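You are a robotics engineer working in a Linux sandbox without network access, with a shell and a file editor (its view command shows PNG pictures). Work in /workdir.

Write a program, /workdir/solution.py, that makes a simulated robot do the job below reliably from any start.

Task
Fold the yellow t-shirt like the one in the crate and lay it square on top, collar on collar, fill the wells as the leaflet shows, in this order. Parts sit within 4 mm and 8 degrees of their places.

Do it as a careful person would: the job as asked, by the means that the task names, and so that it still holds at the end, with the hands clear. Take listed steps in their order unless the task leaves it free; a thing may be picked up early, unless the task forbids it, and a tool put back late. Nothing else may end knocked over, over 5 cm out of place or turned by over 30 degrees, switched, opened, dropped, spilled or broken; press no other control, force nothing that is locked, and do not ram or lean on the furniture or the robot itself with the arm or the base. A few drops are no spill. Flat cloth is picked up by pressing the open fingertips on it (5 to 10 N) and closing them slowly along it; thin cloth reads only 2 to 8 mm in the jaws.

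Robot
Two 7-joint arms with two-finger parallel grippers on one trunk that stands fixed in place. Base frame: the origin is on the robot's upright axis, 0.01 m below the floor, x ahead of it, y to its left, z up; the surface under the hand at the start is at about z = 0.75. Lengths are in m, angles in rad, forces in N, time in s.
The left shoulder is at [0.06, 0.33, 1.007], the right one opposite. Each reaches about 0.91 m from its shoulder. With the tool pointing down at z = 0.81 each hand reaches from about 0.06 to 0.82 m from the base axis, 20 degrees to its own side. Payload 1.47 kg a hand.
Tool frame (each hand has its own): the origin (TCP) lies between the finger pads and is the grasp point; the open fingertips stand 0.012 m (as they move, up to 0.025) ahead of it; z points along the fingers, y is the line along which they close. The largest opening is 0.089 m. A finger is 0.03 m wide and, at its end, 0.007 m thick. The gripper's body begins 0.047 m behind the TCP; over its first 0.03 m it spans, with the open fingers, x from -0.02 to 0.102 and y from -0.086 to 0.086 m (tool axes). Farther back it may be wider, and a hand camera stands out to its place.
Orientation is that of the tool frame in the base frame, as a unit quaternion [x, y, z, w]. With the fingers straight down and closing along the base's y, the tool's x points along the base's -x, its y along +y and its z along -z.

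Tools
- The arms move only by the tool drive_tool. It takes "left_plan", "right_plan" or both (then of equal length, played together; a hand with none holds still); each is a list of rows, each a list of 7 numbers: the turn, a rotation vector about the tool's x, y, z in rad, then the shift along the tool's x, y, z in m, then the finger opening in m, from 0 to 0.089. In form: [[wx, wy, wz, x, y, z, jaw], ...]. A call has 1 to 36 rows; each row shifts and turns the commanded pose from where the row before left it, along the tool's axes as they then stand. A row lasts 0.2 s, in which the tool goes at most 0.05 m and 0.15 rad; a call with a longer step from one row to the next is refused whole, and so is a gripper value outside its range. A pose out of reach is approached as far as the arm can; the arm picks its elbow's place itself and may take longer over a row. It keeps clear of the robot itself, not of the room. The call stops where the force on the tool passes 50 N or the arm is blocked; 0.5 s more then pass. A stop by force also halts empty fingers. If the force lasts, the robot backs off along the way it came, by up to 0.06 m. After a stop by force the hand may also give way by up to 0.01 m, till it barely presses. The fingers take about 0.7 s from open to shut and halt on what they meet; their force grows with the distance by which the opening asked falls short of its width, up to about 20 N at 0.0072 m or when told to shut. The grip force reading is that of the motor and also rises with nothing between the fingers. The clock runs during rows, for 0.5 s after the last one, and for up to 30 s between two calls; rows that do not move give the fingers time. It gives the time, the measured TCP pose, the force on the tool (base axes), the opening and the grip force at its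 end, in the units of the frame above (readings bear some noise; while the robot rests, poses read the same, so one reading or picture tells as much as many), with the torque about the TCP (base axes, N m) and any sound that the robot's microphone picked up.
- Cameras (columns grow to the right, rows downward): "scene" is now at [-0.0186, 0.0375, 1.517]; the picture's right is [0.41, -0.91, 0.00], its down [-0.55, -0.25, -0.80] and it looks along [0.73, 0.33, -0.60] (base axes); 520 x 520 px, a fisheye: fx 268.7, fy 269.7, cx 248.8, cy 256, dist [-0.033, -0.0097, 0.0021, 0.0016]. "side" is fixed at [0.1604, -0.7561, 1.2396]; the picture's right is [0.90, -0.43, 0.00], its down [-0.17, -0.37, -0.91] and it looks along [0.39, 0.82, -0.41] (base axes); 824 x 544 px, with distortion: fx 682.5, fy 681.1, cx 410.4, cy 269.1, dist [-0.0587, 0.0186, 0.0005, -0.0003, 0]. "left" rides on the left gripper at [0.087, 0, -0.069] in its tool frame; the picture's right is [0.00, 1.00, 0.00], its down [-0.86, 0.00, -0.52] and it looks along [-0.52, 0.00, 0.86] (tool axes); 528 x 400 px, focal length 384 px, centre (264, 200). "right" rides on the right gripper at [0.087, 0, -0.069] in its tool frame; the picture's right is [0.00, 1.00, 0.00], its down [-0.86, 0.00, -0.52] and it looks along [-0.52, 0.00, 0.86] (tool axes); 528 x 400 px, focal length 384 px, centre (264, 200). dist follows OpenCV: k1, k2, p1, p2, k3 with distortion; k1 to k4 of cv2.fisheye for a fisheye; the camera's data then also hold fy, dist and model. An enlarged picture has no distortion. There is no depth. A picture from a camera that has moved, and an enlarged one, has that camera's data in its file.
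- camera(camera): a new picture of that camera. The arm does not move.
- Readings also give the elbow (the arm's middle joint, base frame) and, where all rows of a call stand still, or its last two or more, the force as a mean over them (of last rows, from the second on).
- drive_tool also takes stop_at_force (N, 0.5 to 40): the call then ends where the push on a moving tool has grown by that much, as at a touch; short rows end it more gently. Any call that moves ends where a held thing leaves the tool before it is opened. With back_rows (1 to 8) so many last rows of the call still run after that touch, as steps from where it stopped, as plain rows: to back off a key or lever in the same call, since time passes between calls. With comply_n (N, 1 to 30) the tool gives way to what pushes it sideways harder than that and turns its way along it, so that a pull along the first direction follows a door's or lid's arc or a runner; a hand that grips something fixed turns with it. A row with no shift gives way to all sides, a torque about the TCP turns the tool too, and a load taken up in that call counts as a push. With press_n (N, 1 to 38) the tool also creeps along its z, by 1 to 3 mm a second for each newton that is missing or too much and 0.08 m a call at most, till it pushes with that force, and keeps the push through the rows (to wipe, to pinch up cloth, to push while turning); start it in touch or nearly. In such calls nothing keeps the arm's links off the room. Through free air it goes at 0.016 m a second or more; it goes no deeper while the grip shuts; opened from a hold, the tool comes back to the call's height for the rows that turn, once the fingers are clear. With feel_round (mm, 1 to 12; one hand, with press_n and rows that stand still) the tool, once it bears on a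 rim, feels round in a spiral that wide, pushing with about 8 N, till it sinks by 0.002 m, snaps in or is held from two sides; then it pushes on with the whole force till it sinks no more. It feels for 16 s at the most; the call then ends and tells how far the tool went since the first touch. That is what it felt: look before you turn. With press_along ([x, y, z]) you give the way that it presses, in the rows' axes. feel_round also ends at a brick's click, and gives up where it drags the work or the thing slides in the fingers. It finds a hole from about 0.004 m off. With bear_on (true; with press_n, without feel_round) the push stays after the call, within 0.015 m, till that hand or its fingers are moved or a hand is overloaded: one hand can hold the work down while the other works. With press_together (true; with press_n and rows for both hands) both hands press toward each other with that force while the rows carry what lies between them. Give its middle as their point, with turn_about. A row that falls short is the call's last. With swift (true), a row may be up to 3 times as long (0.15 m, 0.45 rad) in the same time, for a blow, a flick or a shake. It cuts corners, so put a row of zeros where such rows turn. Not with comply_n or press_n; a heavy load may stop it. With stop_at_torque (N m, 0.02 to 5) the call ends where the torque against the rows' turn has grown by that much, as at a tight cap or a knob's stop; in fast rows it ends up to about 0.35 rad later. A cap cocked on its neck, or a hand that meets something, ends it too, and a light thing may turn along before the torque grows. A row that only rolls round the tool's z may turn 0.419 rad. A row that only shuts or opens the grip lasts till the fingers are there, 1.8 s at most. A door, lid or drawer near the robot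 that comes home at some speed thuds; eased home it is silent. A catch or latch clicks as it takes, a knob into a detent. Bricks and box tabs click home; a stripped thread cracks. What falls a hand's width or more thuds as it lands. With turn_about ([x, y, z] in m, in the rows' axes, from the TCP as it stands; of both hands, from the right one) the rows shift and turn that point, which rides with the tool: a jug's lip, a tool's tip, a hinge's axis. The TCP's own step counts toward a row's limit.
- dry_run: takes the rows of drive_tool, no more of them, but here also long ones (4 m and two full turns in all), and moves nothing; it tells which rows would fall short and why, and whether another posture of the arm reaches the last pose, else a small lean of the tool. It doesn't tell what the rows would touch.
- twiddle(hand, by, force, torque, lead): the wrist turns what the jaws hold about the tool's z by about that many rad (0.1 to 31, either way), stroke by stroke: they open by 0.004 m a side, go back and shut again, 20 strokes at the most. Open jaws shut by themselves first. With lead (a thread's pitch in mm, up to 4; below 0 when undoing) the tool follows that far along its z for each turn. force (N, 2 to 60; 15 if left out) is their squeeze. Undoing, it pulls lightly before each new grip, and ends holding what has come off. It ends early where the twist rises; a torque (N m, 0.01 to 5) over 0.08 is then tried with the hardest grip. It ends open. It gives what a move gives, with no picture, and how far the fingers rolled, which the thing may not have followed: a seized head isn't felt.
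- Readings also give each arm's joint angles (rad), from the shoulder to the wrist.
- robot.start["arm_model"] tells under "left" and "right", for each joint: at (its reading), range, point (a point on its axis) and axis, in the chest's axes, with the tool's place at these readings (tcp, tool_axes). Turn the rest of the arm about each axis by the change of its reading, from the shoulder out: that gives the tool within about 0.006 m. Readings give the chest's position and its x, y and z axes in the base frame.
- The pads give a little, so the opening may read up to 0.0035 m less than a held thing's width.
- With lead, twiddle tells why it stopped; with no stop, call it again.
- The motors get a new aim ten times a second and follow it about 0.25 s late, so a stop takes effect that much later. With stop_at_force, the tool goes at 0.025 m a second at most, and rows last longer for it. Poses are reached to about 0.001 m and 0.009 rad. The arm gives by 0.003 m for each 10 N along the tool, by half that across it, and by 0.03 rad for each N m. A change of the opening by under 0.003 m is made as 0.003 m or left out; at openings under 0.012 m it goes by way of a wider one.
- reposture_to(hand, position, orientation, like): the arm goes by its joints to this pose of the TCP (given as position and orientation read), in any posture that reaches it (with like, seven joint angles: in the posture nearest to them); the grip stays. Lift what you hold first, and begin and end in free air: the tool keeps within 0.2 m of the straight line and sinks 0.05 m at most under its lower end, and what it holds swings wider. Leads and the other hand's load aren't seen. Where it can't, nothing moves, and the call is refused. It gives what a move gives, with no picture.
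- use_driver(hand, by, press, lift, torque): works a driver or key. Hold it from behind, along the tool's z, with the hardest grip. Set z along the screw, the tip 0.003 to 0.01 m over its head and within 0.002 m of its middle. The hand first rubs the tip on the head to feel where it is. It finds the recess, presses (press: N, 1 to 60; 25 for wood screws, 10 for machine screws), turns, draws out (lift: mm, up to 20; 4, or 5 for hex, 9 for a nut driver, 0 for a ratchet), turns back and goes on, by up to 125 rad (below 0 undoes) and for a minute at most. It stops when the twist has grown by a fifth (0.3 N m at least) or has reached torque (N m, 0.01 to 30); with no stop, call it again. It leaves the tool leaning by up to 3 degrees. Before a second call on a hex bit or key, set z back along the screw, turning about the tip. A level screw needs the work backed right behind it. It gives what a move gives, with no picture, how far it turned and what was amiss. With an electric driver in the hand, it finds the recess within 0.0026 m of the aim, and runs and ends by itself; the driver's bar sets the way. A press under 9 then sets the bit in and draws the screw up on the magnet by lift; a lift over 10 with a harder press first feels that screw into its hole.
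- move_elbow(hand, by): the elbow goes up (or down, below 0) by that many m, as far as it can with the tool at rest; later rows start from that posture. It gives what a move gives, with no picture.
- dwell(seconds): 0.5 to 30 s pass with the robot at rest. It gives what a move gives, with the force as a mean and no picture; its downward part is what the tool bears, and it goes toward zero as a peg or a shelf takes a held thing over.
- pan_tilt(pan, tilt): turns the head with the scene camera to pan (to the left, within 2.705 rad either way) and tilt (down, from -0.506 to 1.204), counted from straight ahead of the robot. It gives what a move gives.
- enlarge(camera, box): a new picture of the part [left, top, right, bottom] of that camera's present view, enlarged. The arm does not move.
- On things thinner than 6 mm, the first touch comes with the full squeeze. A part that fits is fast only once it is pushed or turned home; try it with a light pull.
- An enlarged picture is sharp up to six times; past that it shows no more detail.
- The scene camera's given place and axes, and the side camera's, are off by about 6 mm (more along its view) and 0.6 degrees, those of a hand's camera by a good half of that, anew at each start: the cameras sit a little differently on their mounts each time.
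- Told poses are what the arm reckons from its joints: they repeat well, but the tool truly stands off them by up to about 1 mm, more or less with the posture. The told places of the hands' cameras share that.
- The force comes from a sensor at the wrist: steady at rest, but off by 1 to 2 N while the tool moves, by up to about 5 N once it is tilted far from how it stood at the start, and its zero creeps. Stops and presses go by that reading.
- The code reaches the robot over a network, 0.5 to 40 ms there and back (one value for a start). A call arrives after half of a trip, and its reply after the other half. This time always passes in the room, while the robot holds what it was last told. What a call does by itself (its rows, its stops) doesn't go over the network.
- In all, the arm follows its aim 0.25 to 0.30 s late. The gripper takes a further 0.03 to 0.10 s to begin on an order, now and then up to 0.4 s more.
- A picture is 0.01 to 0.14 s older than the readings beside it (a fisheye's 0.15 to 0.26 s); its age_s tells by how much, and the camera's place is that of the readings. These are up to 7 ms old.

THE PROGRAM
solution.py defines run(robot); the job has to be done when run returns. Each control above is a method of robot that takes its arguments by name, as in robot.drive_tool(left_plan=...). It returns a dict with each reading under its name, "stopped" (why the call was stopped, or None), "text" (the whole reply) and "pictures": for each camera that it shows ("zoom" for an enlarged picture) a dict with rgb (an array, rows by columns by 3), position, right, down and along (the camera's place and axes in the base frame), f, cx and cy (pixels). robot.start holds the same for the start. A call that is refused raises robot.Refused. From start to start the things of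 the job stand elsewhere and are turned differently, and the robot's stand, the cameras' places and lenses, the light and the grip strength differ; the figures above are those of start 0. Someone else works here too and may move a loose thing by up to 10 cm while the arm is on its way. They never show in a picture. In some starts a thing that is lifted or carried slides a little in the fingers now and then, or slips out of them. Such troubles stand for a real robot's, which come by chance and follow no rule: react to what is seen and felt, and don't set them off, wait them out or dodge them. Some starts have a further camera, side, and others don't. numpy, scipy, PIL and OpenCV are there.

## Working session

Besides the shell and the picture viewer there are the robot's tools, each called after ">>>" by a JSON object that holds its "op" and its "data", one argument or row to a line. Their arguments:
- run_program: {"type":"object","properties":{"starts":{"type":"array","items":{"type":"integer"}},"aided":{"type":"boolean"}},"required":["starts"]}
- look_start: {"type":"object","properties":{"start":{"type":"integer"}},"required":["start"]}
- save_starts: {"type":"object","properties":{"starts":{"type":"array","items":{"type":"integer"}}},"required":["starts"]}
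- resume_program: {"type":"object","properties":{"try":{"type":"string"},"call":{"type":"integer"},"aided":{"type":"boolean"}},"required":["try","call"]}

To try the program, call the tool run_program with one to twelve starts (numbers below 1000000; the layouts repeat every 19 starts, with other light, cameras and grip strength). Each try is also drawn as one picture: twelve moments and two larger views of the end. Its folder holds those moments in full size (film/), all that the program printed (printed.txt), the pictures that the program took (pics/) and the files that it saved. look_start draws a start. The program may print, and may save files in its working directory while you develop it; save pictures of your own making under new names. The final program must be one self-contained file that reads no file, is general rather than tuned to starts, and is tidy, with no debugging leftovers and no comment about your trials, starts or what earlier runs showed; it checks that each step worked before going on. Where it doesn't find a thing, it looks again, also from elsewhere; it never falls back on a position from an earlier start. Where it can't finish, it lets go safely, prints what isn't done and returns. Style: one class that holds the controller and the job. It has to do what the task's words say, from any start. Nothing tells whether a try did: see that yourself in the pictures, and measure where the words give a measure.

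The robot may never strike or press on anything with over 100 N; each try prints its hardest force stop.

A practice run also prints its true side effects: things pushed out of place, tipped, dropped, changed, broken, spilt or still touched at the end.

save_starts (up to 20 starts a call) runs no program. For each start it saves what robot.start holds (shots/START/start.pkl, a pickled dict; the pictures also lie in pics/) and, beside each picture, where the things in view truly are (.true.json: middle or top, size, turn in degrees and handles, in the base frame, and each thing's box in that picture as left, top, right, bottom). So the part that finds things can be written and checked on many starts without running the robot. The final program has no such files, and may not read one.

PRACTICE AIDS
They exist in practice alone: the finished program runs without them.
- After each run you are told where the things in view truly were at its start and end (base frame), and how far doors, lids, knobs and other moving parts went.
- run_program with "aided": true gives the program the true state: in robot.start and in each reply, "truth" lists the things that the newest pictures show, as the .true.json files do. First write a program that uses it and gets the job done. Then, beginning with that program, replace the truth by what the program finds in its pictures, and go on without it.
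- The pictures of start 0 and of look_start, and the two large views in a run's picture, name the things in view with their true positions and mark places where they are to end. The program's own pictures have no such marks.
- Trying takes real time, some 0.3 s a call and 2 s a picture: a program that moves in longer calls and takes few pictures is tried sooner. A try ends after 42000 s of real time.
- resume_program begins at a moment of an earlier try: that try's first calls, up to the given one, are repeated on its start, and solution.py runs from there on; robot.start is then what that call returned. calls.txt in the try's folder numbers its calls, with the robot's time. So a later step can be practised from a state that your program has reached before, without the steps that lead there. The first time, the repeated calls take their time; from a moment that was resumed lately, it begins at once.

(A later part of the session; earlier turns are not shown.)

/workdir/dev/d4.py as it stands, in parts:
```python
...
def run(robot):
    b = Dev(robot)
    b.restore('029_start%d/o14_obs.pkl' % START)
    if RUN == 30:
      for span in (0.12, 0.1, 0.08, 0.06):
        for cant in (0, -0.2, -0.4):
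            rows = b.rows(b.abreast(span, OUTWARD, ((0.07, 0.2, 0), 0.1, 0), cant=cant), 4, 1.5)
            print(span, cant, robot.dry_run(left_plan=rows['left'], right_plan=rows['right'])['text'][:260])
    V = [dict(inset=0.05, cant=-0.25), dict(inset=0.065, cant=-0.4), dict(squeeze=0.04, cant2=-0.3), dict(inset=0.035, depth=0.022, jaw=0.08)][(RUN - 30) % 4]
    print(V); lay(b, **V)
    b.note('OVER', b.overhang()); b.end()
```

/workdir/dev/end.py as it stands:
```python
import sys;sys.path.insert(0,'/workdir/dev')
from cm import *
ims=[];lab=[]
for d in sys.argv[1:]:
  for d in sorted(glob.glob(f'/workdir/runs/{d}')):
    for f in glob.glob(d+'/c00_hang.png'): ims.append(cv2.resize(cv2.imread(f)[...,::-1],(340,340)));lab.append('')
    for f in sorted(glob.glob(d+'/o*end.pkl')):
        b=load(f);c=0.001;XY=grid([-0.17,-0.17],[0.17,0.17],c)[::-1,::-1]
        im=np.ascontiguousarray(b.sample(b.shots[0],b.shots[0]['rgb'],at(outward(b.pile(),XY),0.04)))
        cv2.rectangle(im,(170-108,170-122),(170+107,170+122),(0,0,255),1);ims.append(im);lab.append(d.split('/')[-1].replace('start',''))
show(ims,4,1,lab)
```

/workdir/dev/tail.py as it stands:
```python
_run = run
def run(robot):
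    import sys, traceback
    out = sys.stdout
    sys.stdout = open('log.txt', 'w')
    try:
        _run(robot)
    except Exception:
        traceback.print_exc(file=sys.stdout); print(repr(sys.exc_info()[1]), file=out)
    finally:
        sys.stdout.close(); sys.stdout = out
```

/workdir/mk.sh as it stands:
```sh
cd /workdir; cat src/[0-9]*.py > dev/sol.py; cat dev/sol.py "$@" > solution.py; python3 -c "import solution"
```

View /workdir/tmp/a.png

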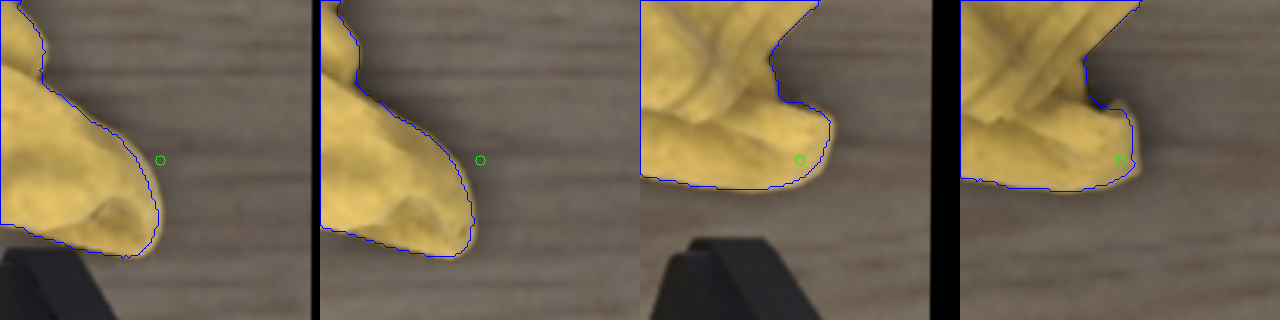

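```bash
cd /workdir && sed -i "s/    V = \[dict(inset=0.05, cant=-0.25), dict(inset=0.065, cant=-0.4), dict(squeeze=0.04, cant2=-0.3), dict(inset=0.035, depth=0.022, jaw=0.08)\]\[(RUN - 30) % 4\]/    V = [dict(inset=0.05), dict(squeeze=0.04), dict(inset=0.04, depth=0.022, jaw=0.08)][RUN - 31]/" dev/d4.py; sh mk.sh dev/hooks.py dev/d4.py dev/tail.py
```

```text
(no output)
```

>>> {"op": "resume_program", "data": {
  "try": "029_start914",
  "call": 353,
  "aided": true
}}

```text
start 914: the program ran to its end; ended at 510 s after 29 calls; force stops 0; side effects: none; picture: runs/031_start914/film.png
truly, at the start (base frame, m): yellow t-shirt middle [0.602, 0.454, 0.766], its own corners (two of the hem, then the upper outer ends) [[0.548, 0.428, 0.745], [0.572, 0.476, 0.741], [0.614, 0.421, 0.741], [0.592, 0.599, 0.747]], the middle of its top edge [0.64, 0.494, 0.741], 20% lying open; coffee tin middle [0.542, -0.254, 0.787], turned 74.0 degrees; honey jar middle [0.542, 0.045, 0.772], turned -117.0 degrees; nut tin middle [0.546, -0.369, 0.768], turned -167.0 degrees; soap carton middle [0.532, -0.102, 0.775], turned -70.0 degrees; folded yellow t-shirt middle [0.753, -0.124, 0.758], turned -89.0 degrees; gift crate middle [0.757, -0.174, 0.758], turned -89.0 degrees
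truly, at the end (base frame, m): yellow t-shirt middle [0.729, -0.109, 0.782], its own corners (two of the hem, then the upper outer ends) [[0.832, -0.101, 0.782], [0.751, -0.203, 0.779], [0.76, -0.088, 0.785], [0.788, -0.149, 0.781]], the middle of its top edge [0.848, -0.127, 0.77], 27% lying open; coffee tin middle [0.542, -0.254, 0.787], turned 74.0 degrees; honey jar middle [0.62, -0.43, 0.772], turned -167.0 degrees; nut tin middle [0.546, -0.369, 0.768], turned -167.0 degrees; soap carton middle [0.532, -0.102, 0.775], turned -70.0 degrees; folded yellow t-shirt middle [0.753, -0.124, 0.758], turned -89.0 degrees; gift crate middle [0.757, -0.174, 0.758], turned -89.0 degrees
```

>>> {"op": "resume_program", "data": {
  "try": "029_start914",
  "call": 353,
  "aided": true
}}

```text
start 914: the program ran to its end; ended at 517 s after 30 calls; force stops 0; side effects: none; picture: runs/032_start914/film.png
truly, at the start (base frame, m): yellow t-shirt middle [0.602, 0.454, 0.766], its own corners (two of the hem, then the upper outer ends) [[0.548, 0.428, 0.745], [0.572, 0.476, 0.741], [0.614, 0.421, 0.741], [0.592, 0.599, 0.747]], the middle of its top edge [0.64, 0.494, 0.741], 20% lying open; coffee tin middle [0.542, -0.254, 0.787], turned 74.0 degrees; honey jar middle [0.542, 0.045, 0.772], turned -117.0 degrees; nut tin middle [0.546, -0.369, 0.768], turned -167.0 degrees; soap carton middle [0.532, -0.102, 0.775], turned -70.0 degrees; folded yellow t-shirt middle [0.753, -0.124, 0.758], turned -89.0 degrees; gift crate middle [0.757, -0.174, 0.758], turned -89.0 degrees
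truly, at the end (base frame, m): yellow t-shirt middle [0.729, -0.116, 0.782], its own corners (two of the hem, then the upper outer ends) [[0.817, -0.113, 0.783], [0.75, -0.215, 0.778], [0.758, -0.12, 0.773], [0.8, -0.163, 0.784]], the middle of its top edge [0.849, -0.121, 0.77], 28% lying open; coffee tin middle [0.542, -0.254, 0.787], turned 74.0 degrees; honey jar middle [0.62, -0.43, 0.772], turned -167.0 degrees; nut tin middle [0.546, -0.369, 0.768], turned -167.0 degrees; soap carton middle [0.532, -0.102, 0.775], turned -70.0 degrees; folded yellow t-shirt middle [0.753, -0.124, 0.758], turned -89.0 degrees; gift crate middle [0.757, -0.174, 0.758], turned -89.0 degrees
```

>>> {"op": "resume_program", "data": {
  "try": "029_start914",
  "call": 353,
  "aided": true
}}

```text
start 914: the program ran to its end; ended at 508 s after 24 calls; force stops 0; side effects: none; picture: runs/033_start914/film.png
truly, at the start (base frame, m): yellow t-shirt middle [0.602, 0.454, 0.766], its own corners (two of the hem, then the upper outer ends) [[0.548, 0.428, 0.745], [0.572, 0.476, 0.741], [0.614, 0.421, 0.741], [0.592, 0.599, 0.747]], the middle of its top edge [0.64, 0.494, 0.741], 20% lying open; coffee tin middle [0.542, -0.254, 0.787], turned 74.0 degrees; honey jar middle [0.542, 0.045, 0.772], turned -117.0 degrees; nut tin middle [0.546, -0.369, 0.768], turned -167.0 degrees; soap carton middle [0.532, -0.102, 0.775], turned -70.0 degrees; folded yellow t-shirt middle [0.753, -0.124, 0.758], turned -89.0 degrees; gift crate middle [0.757, -0.174, 0.758], turned -89.0 degrees
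truly, at the end (base frame, m): yellow t-shirt middle [0.703, -0.11, 0.782], its own corners (two of the hem, then the upper outer ends) [[0.78, -0.092, 0.778], [0.748, -0.224, 0.786], [0.724, -0.099, 0.775], [0.764, -0.15, 0.785]], the middle of its top edge [0.817, -0.095, 0.774], 28% lying open; coffee tin middle [0.542, -0.254, 0.787], turned 74.0 degrees; honey jar middle [0.62, -0.43, 0.772], turned -167.0 degrees; nut tin middle [0.546, -0.369, 0.768], turned -167.0 degrees; soap carton middle [0.532, -0.102, 0.775], turned -70.0 degrees; folded yellow t-shirt middle [0.753, -0.124, 0.758], turned -89.0 degrees; gift crate middle [0.757, -0.174, 0.758], turned -89.0 degrees
```

```bash
cd /workdir; grep -h -E "^\{|pinch|lead|OVER|BOX|Err" runs/03[123]*/log.txt | cut -c1-200; python dev/cm.py 029 914,750,915,739 obs:-3:-1 4 0.0014 0,0,0.5,0.5; cp tmp/a.png tmp/b.png; python dev/end.py '03[0-3]*'
```

```text
{'inset': 0.05}
[482] pinch {'left': ([0.069, 0.254], [1.61, -0.0], 0.0079), 'right': ([0.073, 0.146], [-1.53, -0.0], 0.0)}
[487] pinch {'left': ([0.069, 0.254], [1.61, -0.0], 0.0072), 'right': ([0.073, 0.146], [-1.53, -0.0], 0.0104)}
[491] lead [([0.0, -0.001, -0.002], 0.0065, [0.5, 1.0, -0.0, 0.9, 0.0, 0.0, 2.0]), ([0.0, 0.002, 0.0], 0.0097, [-0.1, 0.9, 0.6, 0.9, -0.6, 0.7, 2.0])]
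[494] lead [([0.001, -0.001, 0.003], 0.0061, [0.6, 1.0, 0.0, 1.0, -0.0, 1.1, 2.2]), ([0.0, 0.001, 0.003], 0.0094, [-0.3, 0.8, 0.7, 1.6, -0.5, 1.0, 2.1])]
[510] OVER [ 0.      0.0105  0.024  -0.0035]
[510] BOXTRUE [[107, 97], [-117, 114], [-129, -75], [67, -100], [95, -7]]
{'squeeze': 0.04}
[485] pinch {'left': ([0.068, 0.274], [1.61, -0.0], 0.0076), 'right': ([0.074, 0.126], [-1.53, -0.0], 0.0)}
[493] pinch {'left': ([0.068, 0.274], [1.61, -0.0], 0.0072), 'right': ([0.074, 0.126], [-1.53, -0.0], 0.0104)}
[496] lead [([-0.001, -0.0, -0.002], 0.0061, [0.5, 1.0, 0.0, 0.9, 0.0, -0.1, 2.0]), ([-0.002, 0.001, -0.002], 0.0086, [0.3, 0.8, -0.1, 1.0, 0.1, 0.7, 1.7])]
[501] lead [([0.001, -0.001, 0.004], 0.0058, [0.6, 1.0, -0.0, 1.0, 0.0, 1.1, 2.2]), ([0.001, -0.0, 0.001], 0.0083, [0.3, 0.6, -0.1, 1.6, 0.1, 0.9, 1.7])]
[517] OVER [0.     0.0025 0.022  0.0085]
[517] BOXTRUE [[107, 97], [-118, 108], [-127, -86], [82, -97], [96, -1]]
{'inset': 0.04, 'depth': 0.022, 'jaw': 0.08}
[486] pinch {'left': ([0.084, 0.265], [1.61, -0.0], 0.0097), 'right': ([0.089, 0.137], [-1.53, -0.0], 0.0101)}
[490] lead [([0.002, 0.001, -0.007], 0.0083, [0.4, 1.0, -0.0, 0.9, 0.0, 0.1, 2.0]), ([-0.002, -0.0, -0.001], 0.0097, [0.2, 0.8, -0.1, 1.0, 0.1, 0.7, 1.7])]
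[494] lead [([0.002, 0.0, 0.003], 0.0083, [0.6, 1.0, -0.0, 1.0, 0.0, 1.1, 2.2]), ([0.001, 0.0, 0.002], 0.0094, [0.3, 0.6, -0.1, 1.6, 0.1, 0.9, 1.7])]
[508] OVER [-0.01    0.0145  0.042   0.0105]
[508] BOXTRUE [[71, -75], [68, 114], [-150, 110], [-137, -88], [65, 26]]
```

View /workdir/tmp/a.png

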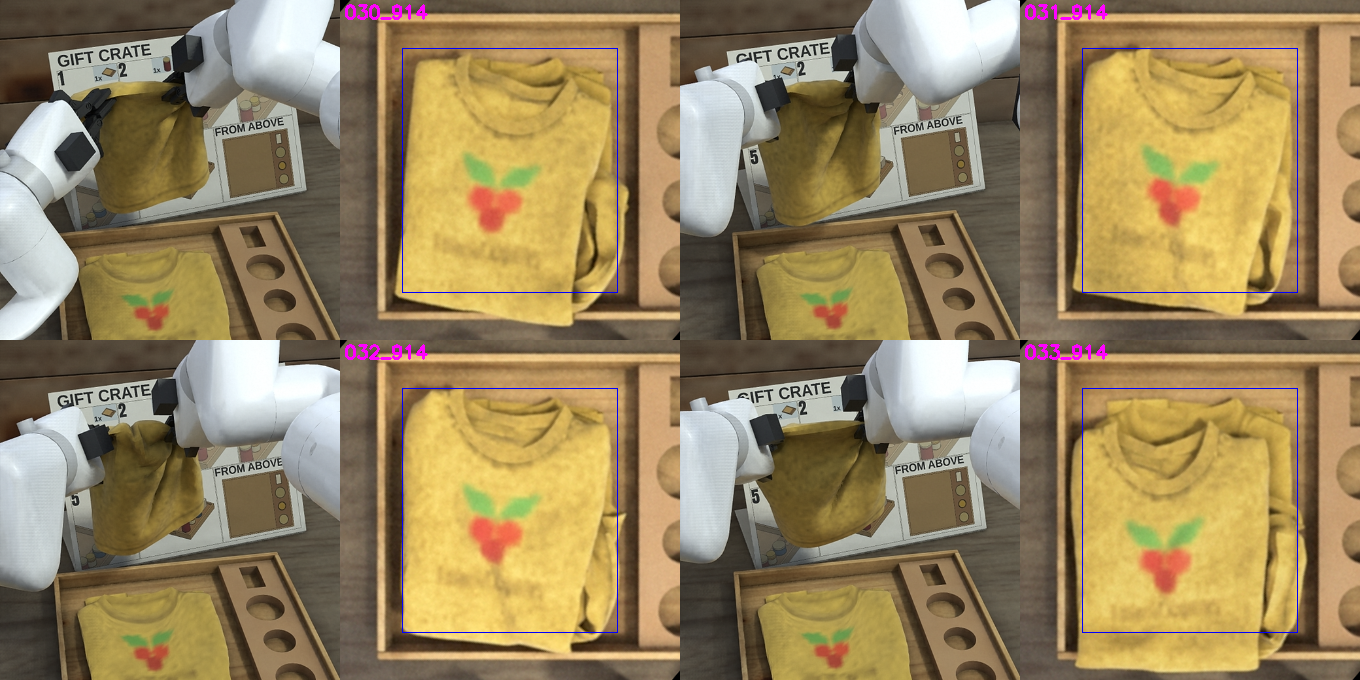

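View /workdir/tmp/b.png

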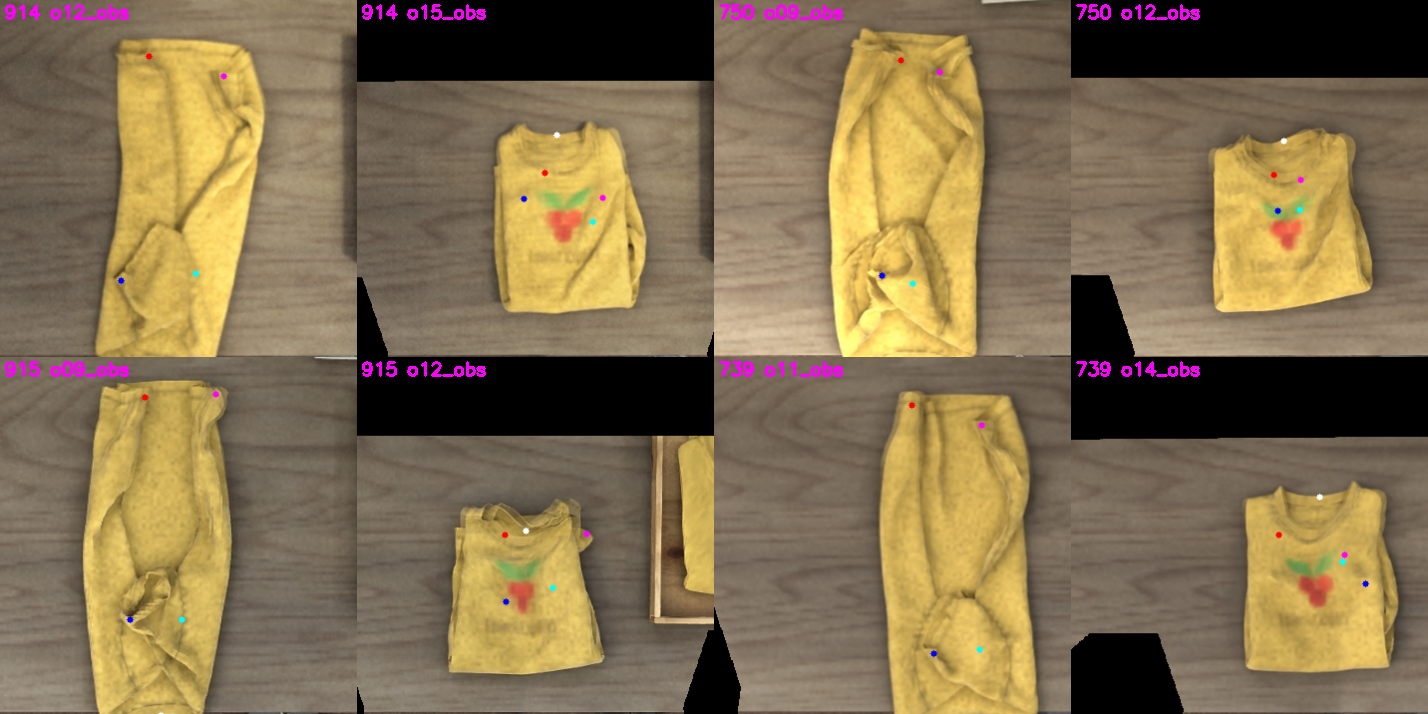

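```bash
cd /workdir && wc -l src/*.py dev/*.py
```

```text
    38 src/00_head.py
    76 src/05_util.py
    24 src/06_shapes.py
   269 src/10_motion.py
    74 src/20_see.py
    45 src/22_cal.py
    76 src/24_fit.py
   231 src/30_parts.py
   129 src/40_clothsee.py
   257 src/45_cloth.py
   104 src/60_job.py
   213 dev/base.py
    62 dev/cam.py
    29 dev/cm.py
    14 dev/d1.py
     9 dev/d2.py
     5 dev/d3.py
    37 dev/d4.py
    21 dev/e1.py
    52 dev/e10.py
    61 dev/e11.py
    56 dev/e12.py
    23 dev/e13.py
    26 dev/e2.py
    25 dev/e3.py
    29 dev/e4.py
    44 dev/e5.py
    40 dev/e6.py
    58 dev/e7.py
    37 dev/e8.py
    57 dev/e9.py
     9 dev/ed.py
    11 dev/end.py
     8 dev/fan.py
    18 dev/geo.py
    21 dev/hm.py
    32 dev/hooks.py
    33 dev/lib2.py
    59 dev/lib3.py
    16 dev/mont.py
    31 dev/off.py
    11 dev/ol.py
     3 dev/pick.py
    14 dev/plan.py
    17 dev/show.py
  1323 dev/sol.py
    11 dev/tail.py
     6 dev/truth.py
  3844 total
```

```bash
cd /workdir && cat src/45_cloth.py
```

```text
    # ------------------------------------------------------------------ handling the shirt

    def level_way(self, h, places, z, yaw, jaw, lean=0.0):
        """Heading and lean, near those asked, that put both fingertips evenly on each of the places."""
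        options = sorted((abs(turn) + 1.5 * abs(other - lean), yaw + turn, other)
                         for turn in np.arange(-0.6, 0.61, 0.1) for other in np.arange(-0.4, 1.11, 0.05))
        for _, yaw, lean in options:
            ways = [self.tips_at(xy, z, tool(yaw, lean), jaw) for xy in places]
            if all(self.stretch(h, *way[:2]) < WRIST_REACH and self.clearance(way, self.obstacles('shirt')) > -0.003 for way in ways):
                return yaw, lean
        raise RuntimeError('the shirt is out of reach')

    def touch(self, ways, force, clear=0.12):
        """Set fingertips down near way points, one hand after the other. Gives the way points that press with force."""
        self.travel({h: (p + UP * 0.018, R, jaw) for h, (p, R, jaw) in ways.items()}, clear)
        pressed = {}
        for h, (p, R, jaw) in ways.items():
            idle = self.load(h)
            self.go(h, (p - UP * 0.006, R, jaw), step=0.004, stop_at_force=3)
            pressed[h] = self.pose(h)[0] - UP * np.clip(force - self.load(h) + idle, -8, force) * 0.0003, R, jaw
            self.note('touch', h, self.pose(h)[0] - p, self.load(h) - idle)
        return pressed

    def pinch(self, grips, jaw=0.05, cant=0.0, z=0.0):
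        """Pinch up cloth at {hand: (place, heading of the tool)}. Gives the headings used."""
        poses = {h: self.level_way(h, [xy], z, yaw, jaw, cant) for h, (xy, yaw) in grips.items()}
        cloth = self.bench[self.cloth]

        def way(h, deeper):
            xy, (yaw, lean) = grips[h][0], poses[h]
            inside = unit(cloth[np.argsort(norm(cloth - xy))[:600]].mean(0) - xy)
            return self.tips_at(xy + deeper * inside + np.clip(0.04 * lean, -0.009, 0.009) * ray(yaw), z, tool(yaw, lean), jaw)

        for force, deeper in ((5, 0.0), (7, 0.012), (9, 0.024)):
            ways = self.touch({h: way(h, deeper) for h in grips if h not in self.holding}, force)
            self.move({h: [(p, R, jaw), (p - R.apply(UP) * (self.tip(0) - self.tip(jaw)), R, 0.0)] for h, (p, R, _) in ways.items()})
            self.note('pinch', {h: (np.round(grips[h][0], 3).tolist(), np.round(poses[h], 2).tolist(), self.width(h)) for h in grips})
            self.holding |= {h for h in ways if self.width(h) > 0.0007}
            if self.holding >= set(grips):
                return {h: poses[h][0] for h in grips}
        raise RuntimeError('the fingers have missed the cloth')

    def lead(self, ways, **options):
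        """Move with cloth in the fingers, and check that it is still there."""
        self.move(ways, **options)
        self.note('lead', [(np.round(self.pose(h)[0] - ways[h][-1][0], 3).tolist(), self.width(h), np.round(self.last[h + '_joint angles'], 1).tolist()) for h in ways])
        if min(map(self.width, ways)) < 0.0004:
            raise RuntimeError('the cloth has slipped from the fingers')

    def let_go(self, *hands, jaw=0.03):
        self.holding -= set(hands)
        self.move({h: [self.shifted(h, UP * z, jaw) for z in (0.002, 0.004, 0.09)] for h in hands})

    def abreast(self, span, yaws, *stops, cant=0.0):
        """Way points for both hands, span apart, at stops (frame of their middle, height, least lean)."""
        def way(h, frame, z, lean):
            xy = outward(np.array(frame), [0, SIDE[h] * span / 2])
            for yaw in np.linspace(frame[2] + yaws[h], self.bearing(h, xy), 16)[:8]:
                turned = self.over(h, xy, z, yaw, 0.0, lean, cant)
                if self.clearance(turned, self.obstacles('shirt')) > 0.004:
                    break
            return turned

        return {h: [way(h, *stop) for stop in stops] for h in HANDS}

    def fan_out(self, place, yaw, twist):
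        """Lift the shirt by a tip till it hangs free, turn it, and lay it out toward the left."""
        yaw = self.pinch(dict(left=(place, yaw)), 0.06)['left']
        y, turned = self.line, 0.2 + twist
        self.lead(dict(left=[self.over('left', xy, z, yaw + share * (turned - yaw)) for xy, z, share in (
            (place, 0.1, 0), ((place + [0.14, y]) / 2, 0.45, 0.3), ((0.08, y + 0.04), 0.58, 0.65), ((0.238, y - 0.21), 0.58, 1))]), rest=4)
        self.lead(dict(left=[self.over('left', xy, z, turned) for xy, z in (
            ((0.226, y + 0.03), 0.29), ((0.214, y + 0.27), 0.04), ((0.21, y + 0.35), 0.012))]), step=0.1)
        self.let_go('left')

    def spread(self, grips):
        """Take the shirt by both cuffs, stretch it, and lay it out toward the robot as far as the bench's edge."""
        yaws, y, square = self.pinch(grips), self.line, dict(left=0.0, right=0.0)
        (left, _), (right, _) = (grips[h] for h in HANDS)
        frame = at((left + right) / 2, heading(left - right) - np.pi / 2)
        ways = self.abreast(min(0.44, norm(left - right)), {h: yaws[h] - frame[2] for h in HANDS}, (frame, 0.1, 0))
        self.lead({h: ways[h] + high for h, high in self.abreast(0.43, square, ((0.2, y, 0), 0.43, 0)).items()})
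        self.lead(self.abreast(0.53, square, ((0.2, y, 0), 0.43, 0)), stop_at_force=3)
        span = norm(self.fingertips('left') - self.fingertips('right')) - 0.015
        self.note('span', span)
        y -= np.clip(2 * (self.distance('right', (0.35, y - span / 2)) - 0.85), 0, 0.08)
        if self.print_shows(np.array([0.2, y, 0.38])):
            stops = ((0.195, 0.18, 0.4), (0.065, 0.05, 0.4), (0.03, 0.012, 0.3))
        else:
            stops = self.V.get('near', ((0.195, 0.2, 0.4), (0.05, 0.115, 0.3), (0.15, 0.01, 0.3), (0.03, 0.008, 0.3)))
        self.lead(self.abreast(span, square, ((0.385, y, 0), 0.4, 0)), rest=3, slack=0.04)
        self.lead(self.abreast(span, square, *(((x, y, 0), z, lean) for x, z, lean in ((0.375, 0.36, 0), *stops))))
        self.let_go(*HANDS)

    def brush_open(self, frame):
        """Hold the shirt down with one hand and brush its turned-back top over the bench's edge with the other."""
        pin = outward(frame, [0.25 - frame[0], -0.09])
        bearing = self.bearing('right', pin)
        pin -= max(0.0, self.distance('right', pin) - 0.85) * ray(bearing)
        self.go('right', self.touch(dict(right=self.over('right', pin, 0.0, bearing, 0.024, 0.8)), 5)['right'])
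        self.holding.add('right')
        for x, y in ((0.168, 0), (0.118, 0.11), (0.108, -0.08)):
            start = outward(frame, [x - frame[0], y])
            start[0] -= max(0.0, 0.13 - inward(at(pin, bearing), start)[1]) / np.sin(bearing)
            end = np.array([-0.025, start[1] + 0.3 * y])
            ways = [self.over('left', xy, z, np.pi / 2, 0.016) for xy, z in ((start, 0.05), (start, 0.008), (end, 0.008))]
            self.travel(dict(left=ways[0]), 0.07)
            self.go('left', *ways[1:], step=0.025, slack=0.05)
        self.holding.clear()
        self.move({h: [self.shifted(h, UP * 0.1)] for h in HANDS})

    def slide_cloth(self, place, goal, turn):
        """Press open fingertips on the shirt and slide it over the bench."""
        yaw, lean = self.level_way('left', [place, goal], 0.0, 0.0, 0.085)
        way = self.touch(dict(left=self.tips_at(place, 0.0, tool(yaw - turn, lean), 0.085)), 7)['left']
        p, R, jaw = self.tips_at(goal, 0.0, tool(yaw, lean), 0.085)
        self.go('left', way, (at(p[:2], way[0][2]), R, jaw), step=0.015, rest=1)
        self.go('left', self.shifted('left', UP * 0.15))

    def open_top(self):
        """Where the shirt's body lies flat, open its top and draw it onto the bench. Gives what fit_shirt gives."""
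        frame, body, top = self.fit_shirt()
        self.note('FIT', frame, body, top)
        if body > 0.02 or frame[0] > HEM - 0.04:
            return frame, body, top
        self.brush_open(frame)
        goal = np.array([HEM, max(frame[1], self.line - 0.02)])
        inset = [max(0.09, self.distance('left', goal) - 0.83), 0.0]
        self.slide_cloth(outward(frame, np.negative(inset)), goal - inset, -frame[2])
        self.observe((0.24, self.line))
        return self.fit_shirt()

    def unfold(self):
        """Bring the shirt to lie flat on its face, with its collar toward the robot. Gives its frame."""
        self.observe((0.22, self.line + 0.12))
        fans, respread = cycle(((1, 0.0), (1, -np.pi), (-1, 0.0))), False
        for attempt in range(self.V.get('rounds', 12)):
            frame, body, top = self.open_top()
            self.note('FIT', frame, body, top)
            cloth, face_up = self.bench[self.cloth], body < 0.02 and self.face_up()
            if body < 0.015 and top < 0.03 and not face_up:
                return frame
            tips = {side: self.corner(cloth, cloth[np.argmax(side * cloth[:, 1])], 0.008) for side in (1, -1)}
            respread = body < 0.02 and not face_up and not respread
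            if respread:
                self.spread({h: tips[SIDE[h]] for h in HANDS})
            else:
                side, twist = (-1, 0.0) if face_up else next(fans) if attempt else (0, -np.pi)
                self.fan_out(*tips[side] if side else self.loose_end(cloth), twist)
                self.spread(self.fan_tips(self.observe((0.22, self.line + 0.08))))
            self.observe((0.2, self.line))
        raise RuntimeError('the shirt does not come to lie flat')

    def fold_over(self, start, end, stroke):
        """Pinch the cloth's edge, lay it over in an arc and stroke it down."""
        self.pinch(dict(left=(start, wrap(heading(end - start) + np.pi / 2, np.pi))))
        R, top = self.pose('left')[1], 0.42 * norm(end - start)
        self.lead(dict(left=[self.tips_at(start + share * (end - start), 0.013 + rise * top, R, 0.0)
                             for share, rise in ((0.04, 0.25), (0.18, 0.65), (0.5, 1), (0.82, 0.5), (1, 0))]))
        if stroke:
            self.holding.clear()
            on = end + 0.035 * unit(end - start)
            self.go('left', *(self.tips_at(xy, z, R, 0.024) for xy, z in ((end, 0.012), (end, 0.011), (on, 0.011), (on, 0.08))), step=0.03)
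        else:
            self.let_go('left')

    def fold_sides(self, frame):
        """Fold in the sleeve, and then whatever else lies too far out, on one side and then on the other."""
        for side in (1, -1):
            for _ in range(4):
                shirt = inward(frame, self.bench[self.cloth]) * [1, side]
                x, edge = shirt[np.argmax(shirt @ [0.05, 1])]
                sleeve = x < -0.25 and edge > 0.16
                if sleeve:
                    x, end = shirt[np.argmax(shirt @ [-0.3, 1]), 0] + 0.035, self.V['cuff']
                elif edge + 0.05 * x > 0.11:
                    x = min(x, shirt[np.argmax(shirt @ [1, 1]), 0] - 0.025)
                    x -= max(0.0, self.distance('left', outward(frame, [x, side * edge])) - 0.855)
                    end = x - 0.005, 0.055
                else:
                    break
                edge = shirt[abs(shirt[:, 0] - x) < 0.006, 1].max()
                self.fold_over(*outward(frame, np.multiply([(x, edge - 0.008), end], [1, side])), sleeve)
                self.observe((0.24, frame[1]))
        length, width = self.box(self.bench[self.cloth])[1]
        self.note('STRIP', length, width)
        if length < 0.42 or not 0.16 < width < 0.25:
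            raise RuntimeError('the sides have not folded straight')

    def near_corners(self, inset, depth):
        """The frame between the near corners of the cloth, so far from its sides and its end, and their distance."""
        cloth = self.bench[self.cloth]
        frame, size = self.box(cloth)
        x, y = inward(frame, cloth).T
        across = y[abs(x + size[0] / 2 - 0.05) < 0.01]
        span = max(np.ptp(across) - 2 * inset, 0.135)
        left, right = (outward(frame, [x[abs(y - across.mean() - side * (span / 2 - 0.01)) < 0.005].min() + depth,
                                       across.mean() + side * span / 2]) for side in (1, -1))
        return at((left + right) / 2, heading(left - right) - np.pi / 2), span

    def pinch_abreast(self, frame, span, jaw, cant=0.0):
        self.pinch({h: (outward(frame, [0, SIDE[h] * span / 2]), frame[2] + OUTWARD[h]) for h in HANDS}, jaw, cant)

    def draw_depth(self, y):
        """How far toward the robot the hands can draw the shirt along a line across the bench."""
        x, dy = self.shoulder('left')[:2] - [0, y + 0.075]
        return max(-0.14, x + np.sqrt(max(0.0, 0.175 ** 2 - dy ** 2)))

    def fold_in_half(self):
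        """Take the strip by both shoulders, draw it back until its hem is in reach, and lay the shoulders on the hem."""
        frame, y = self.box(self.bench[self.cloth])[0], self.fold_line
        if abs(frame[1] - y) > 0.05:
            place = outward(frame, [0.06, 0])
            self.slide_cloth(place, np.array([place[0], y]), 0.0)
            self.observe((0.24, y))
        elif self.distance('right', (0.27, frame[1] - 0.075)) < 0.83:
            y = max(y, frame[1])
        grip, span = self.near_corners(0.018, 0.014)
        back = self.draw_depth(y)
        for _ in range(3):
            self.pinch_abreast(grip, span, 0.06)
            self.lead(self.abreast(span, OUTWARD, (grip, 0.02 + 0.3 * grip[0], 0), *(
                ((back + on, y, 0), z, 0) for on, z in ((0, 0.04), (0.035, 0.077), (0.13, 0.11), (0.31, 0.11)))), rest=1)
            hem = self.find_hem(back + 0.33)
            self.note('HEM', hem, back)
            self.snap('mid')
            stops = [(at(outward(hem, [x, 0]), hem[2]), z, 0) for x, z in ((-0.045, 0.06), (self.V['hem'], 0.02))]
            self.lead(self.abreast(span, OUTWARD, *stops), step=0.04, slack=0.04)
            self.let_go(*HANDS)
            cloth = self.observe((0.16, y), 0.45)
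            size, grip = self.box(cloth)[1], stops[-1][0]
            self.note('PACKET', *self.box(cloth), len(cloth) * CELL ** 2 / np.prod(size))
            if abs(size[0] - PILE[2]) < 0.025 and size[1] < PILE[3] + 0.02 and len(cloth) * CELL ** 2 > 0.82 * np.prod(size):
                return
        raise RuntimeError('the halves do not lie on each other')

    def lay_on_pile(self):
        """Take the folded shirt by the corners of its fold and lay it on the one in the crate, collar first."""
        frame, size = self.box(self.observe((0.16, self.fold_line), 0.45))
        grip, span = self.near_corners(self.V['inset'], 0.006)
        self.pinch_abreast(grip, span, 0.05)
        pile, hang = self.pile(), size[0] - 0.03

        def stop(base, x, z):
            return at(outward(base, [size[0] / 2 + x, 0]), base[2]), z, 0.0

        high = hang + RIM + 0.03
        self.lead(self.abreast(span, OUTWARD, stop(frame, -hang, 0.04), stop(frame, -0.5 * hang, high),
                               *(stop(pile, x, high) for x in (-0.03, -0.01, -0.005, -0.005)),
                               *(stop(pile, -0.009 - back * hang, PILE_TOP + 0.012 + rise * hang)
                                 for back, rise in ((-0.02, 1), (0.2, 0.82), (0.6, 0.5), (0.95, 0.12), (1, 0)))), step=self.V['step'])
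        self.holding.clear()
        back = at(-ray(pile[2]), 0.0)
        self.move({h: [self.shifted(h, back * x + UP * z, 0.024) for x, z in ((0.005, 0.006), (0.01, 0.008), (0.03, 0.008), (0.025, 0.09))]
                   for h in HANDS}, 0.03)
        self.cloth = None
```

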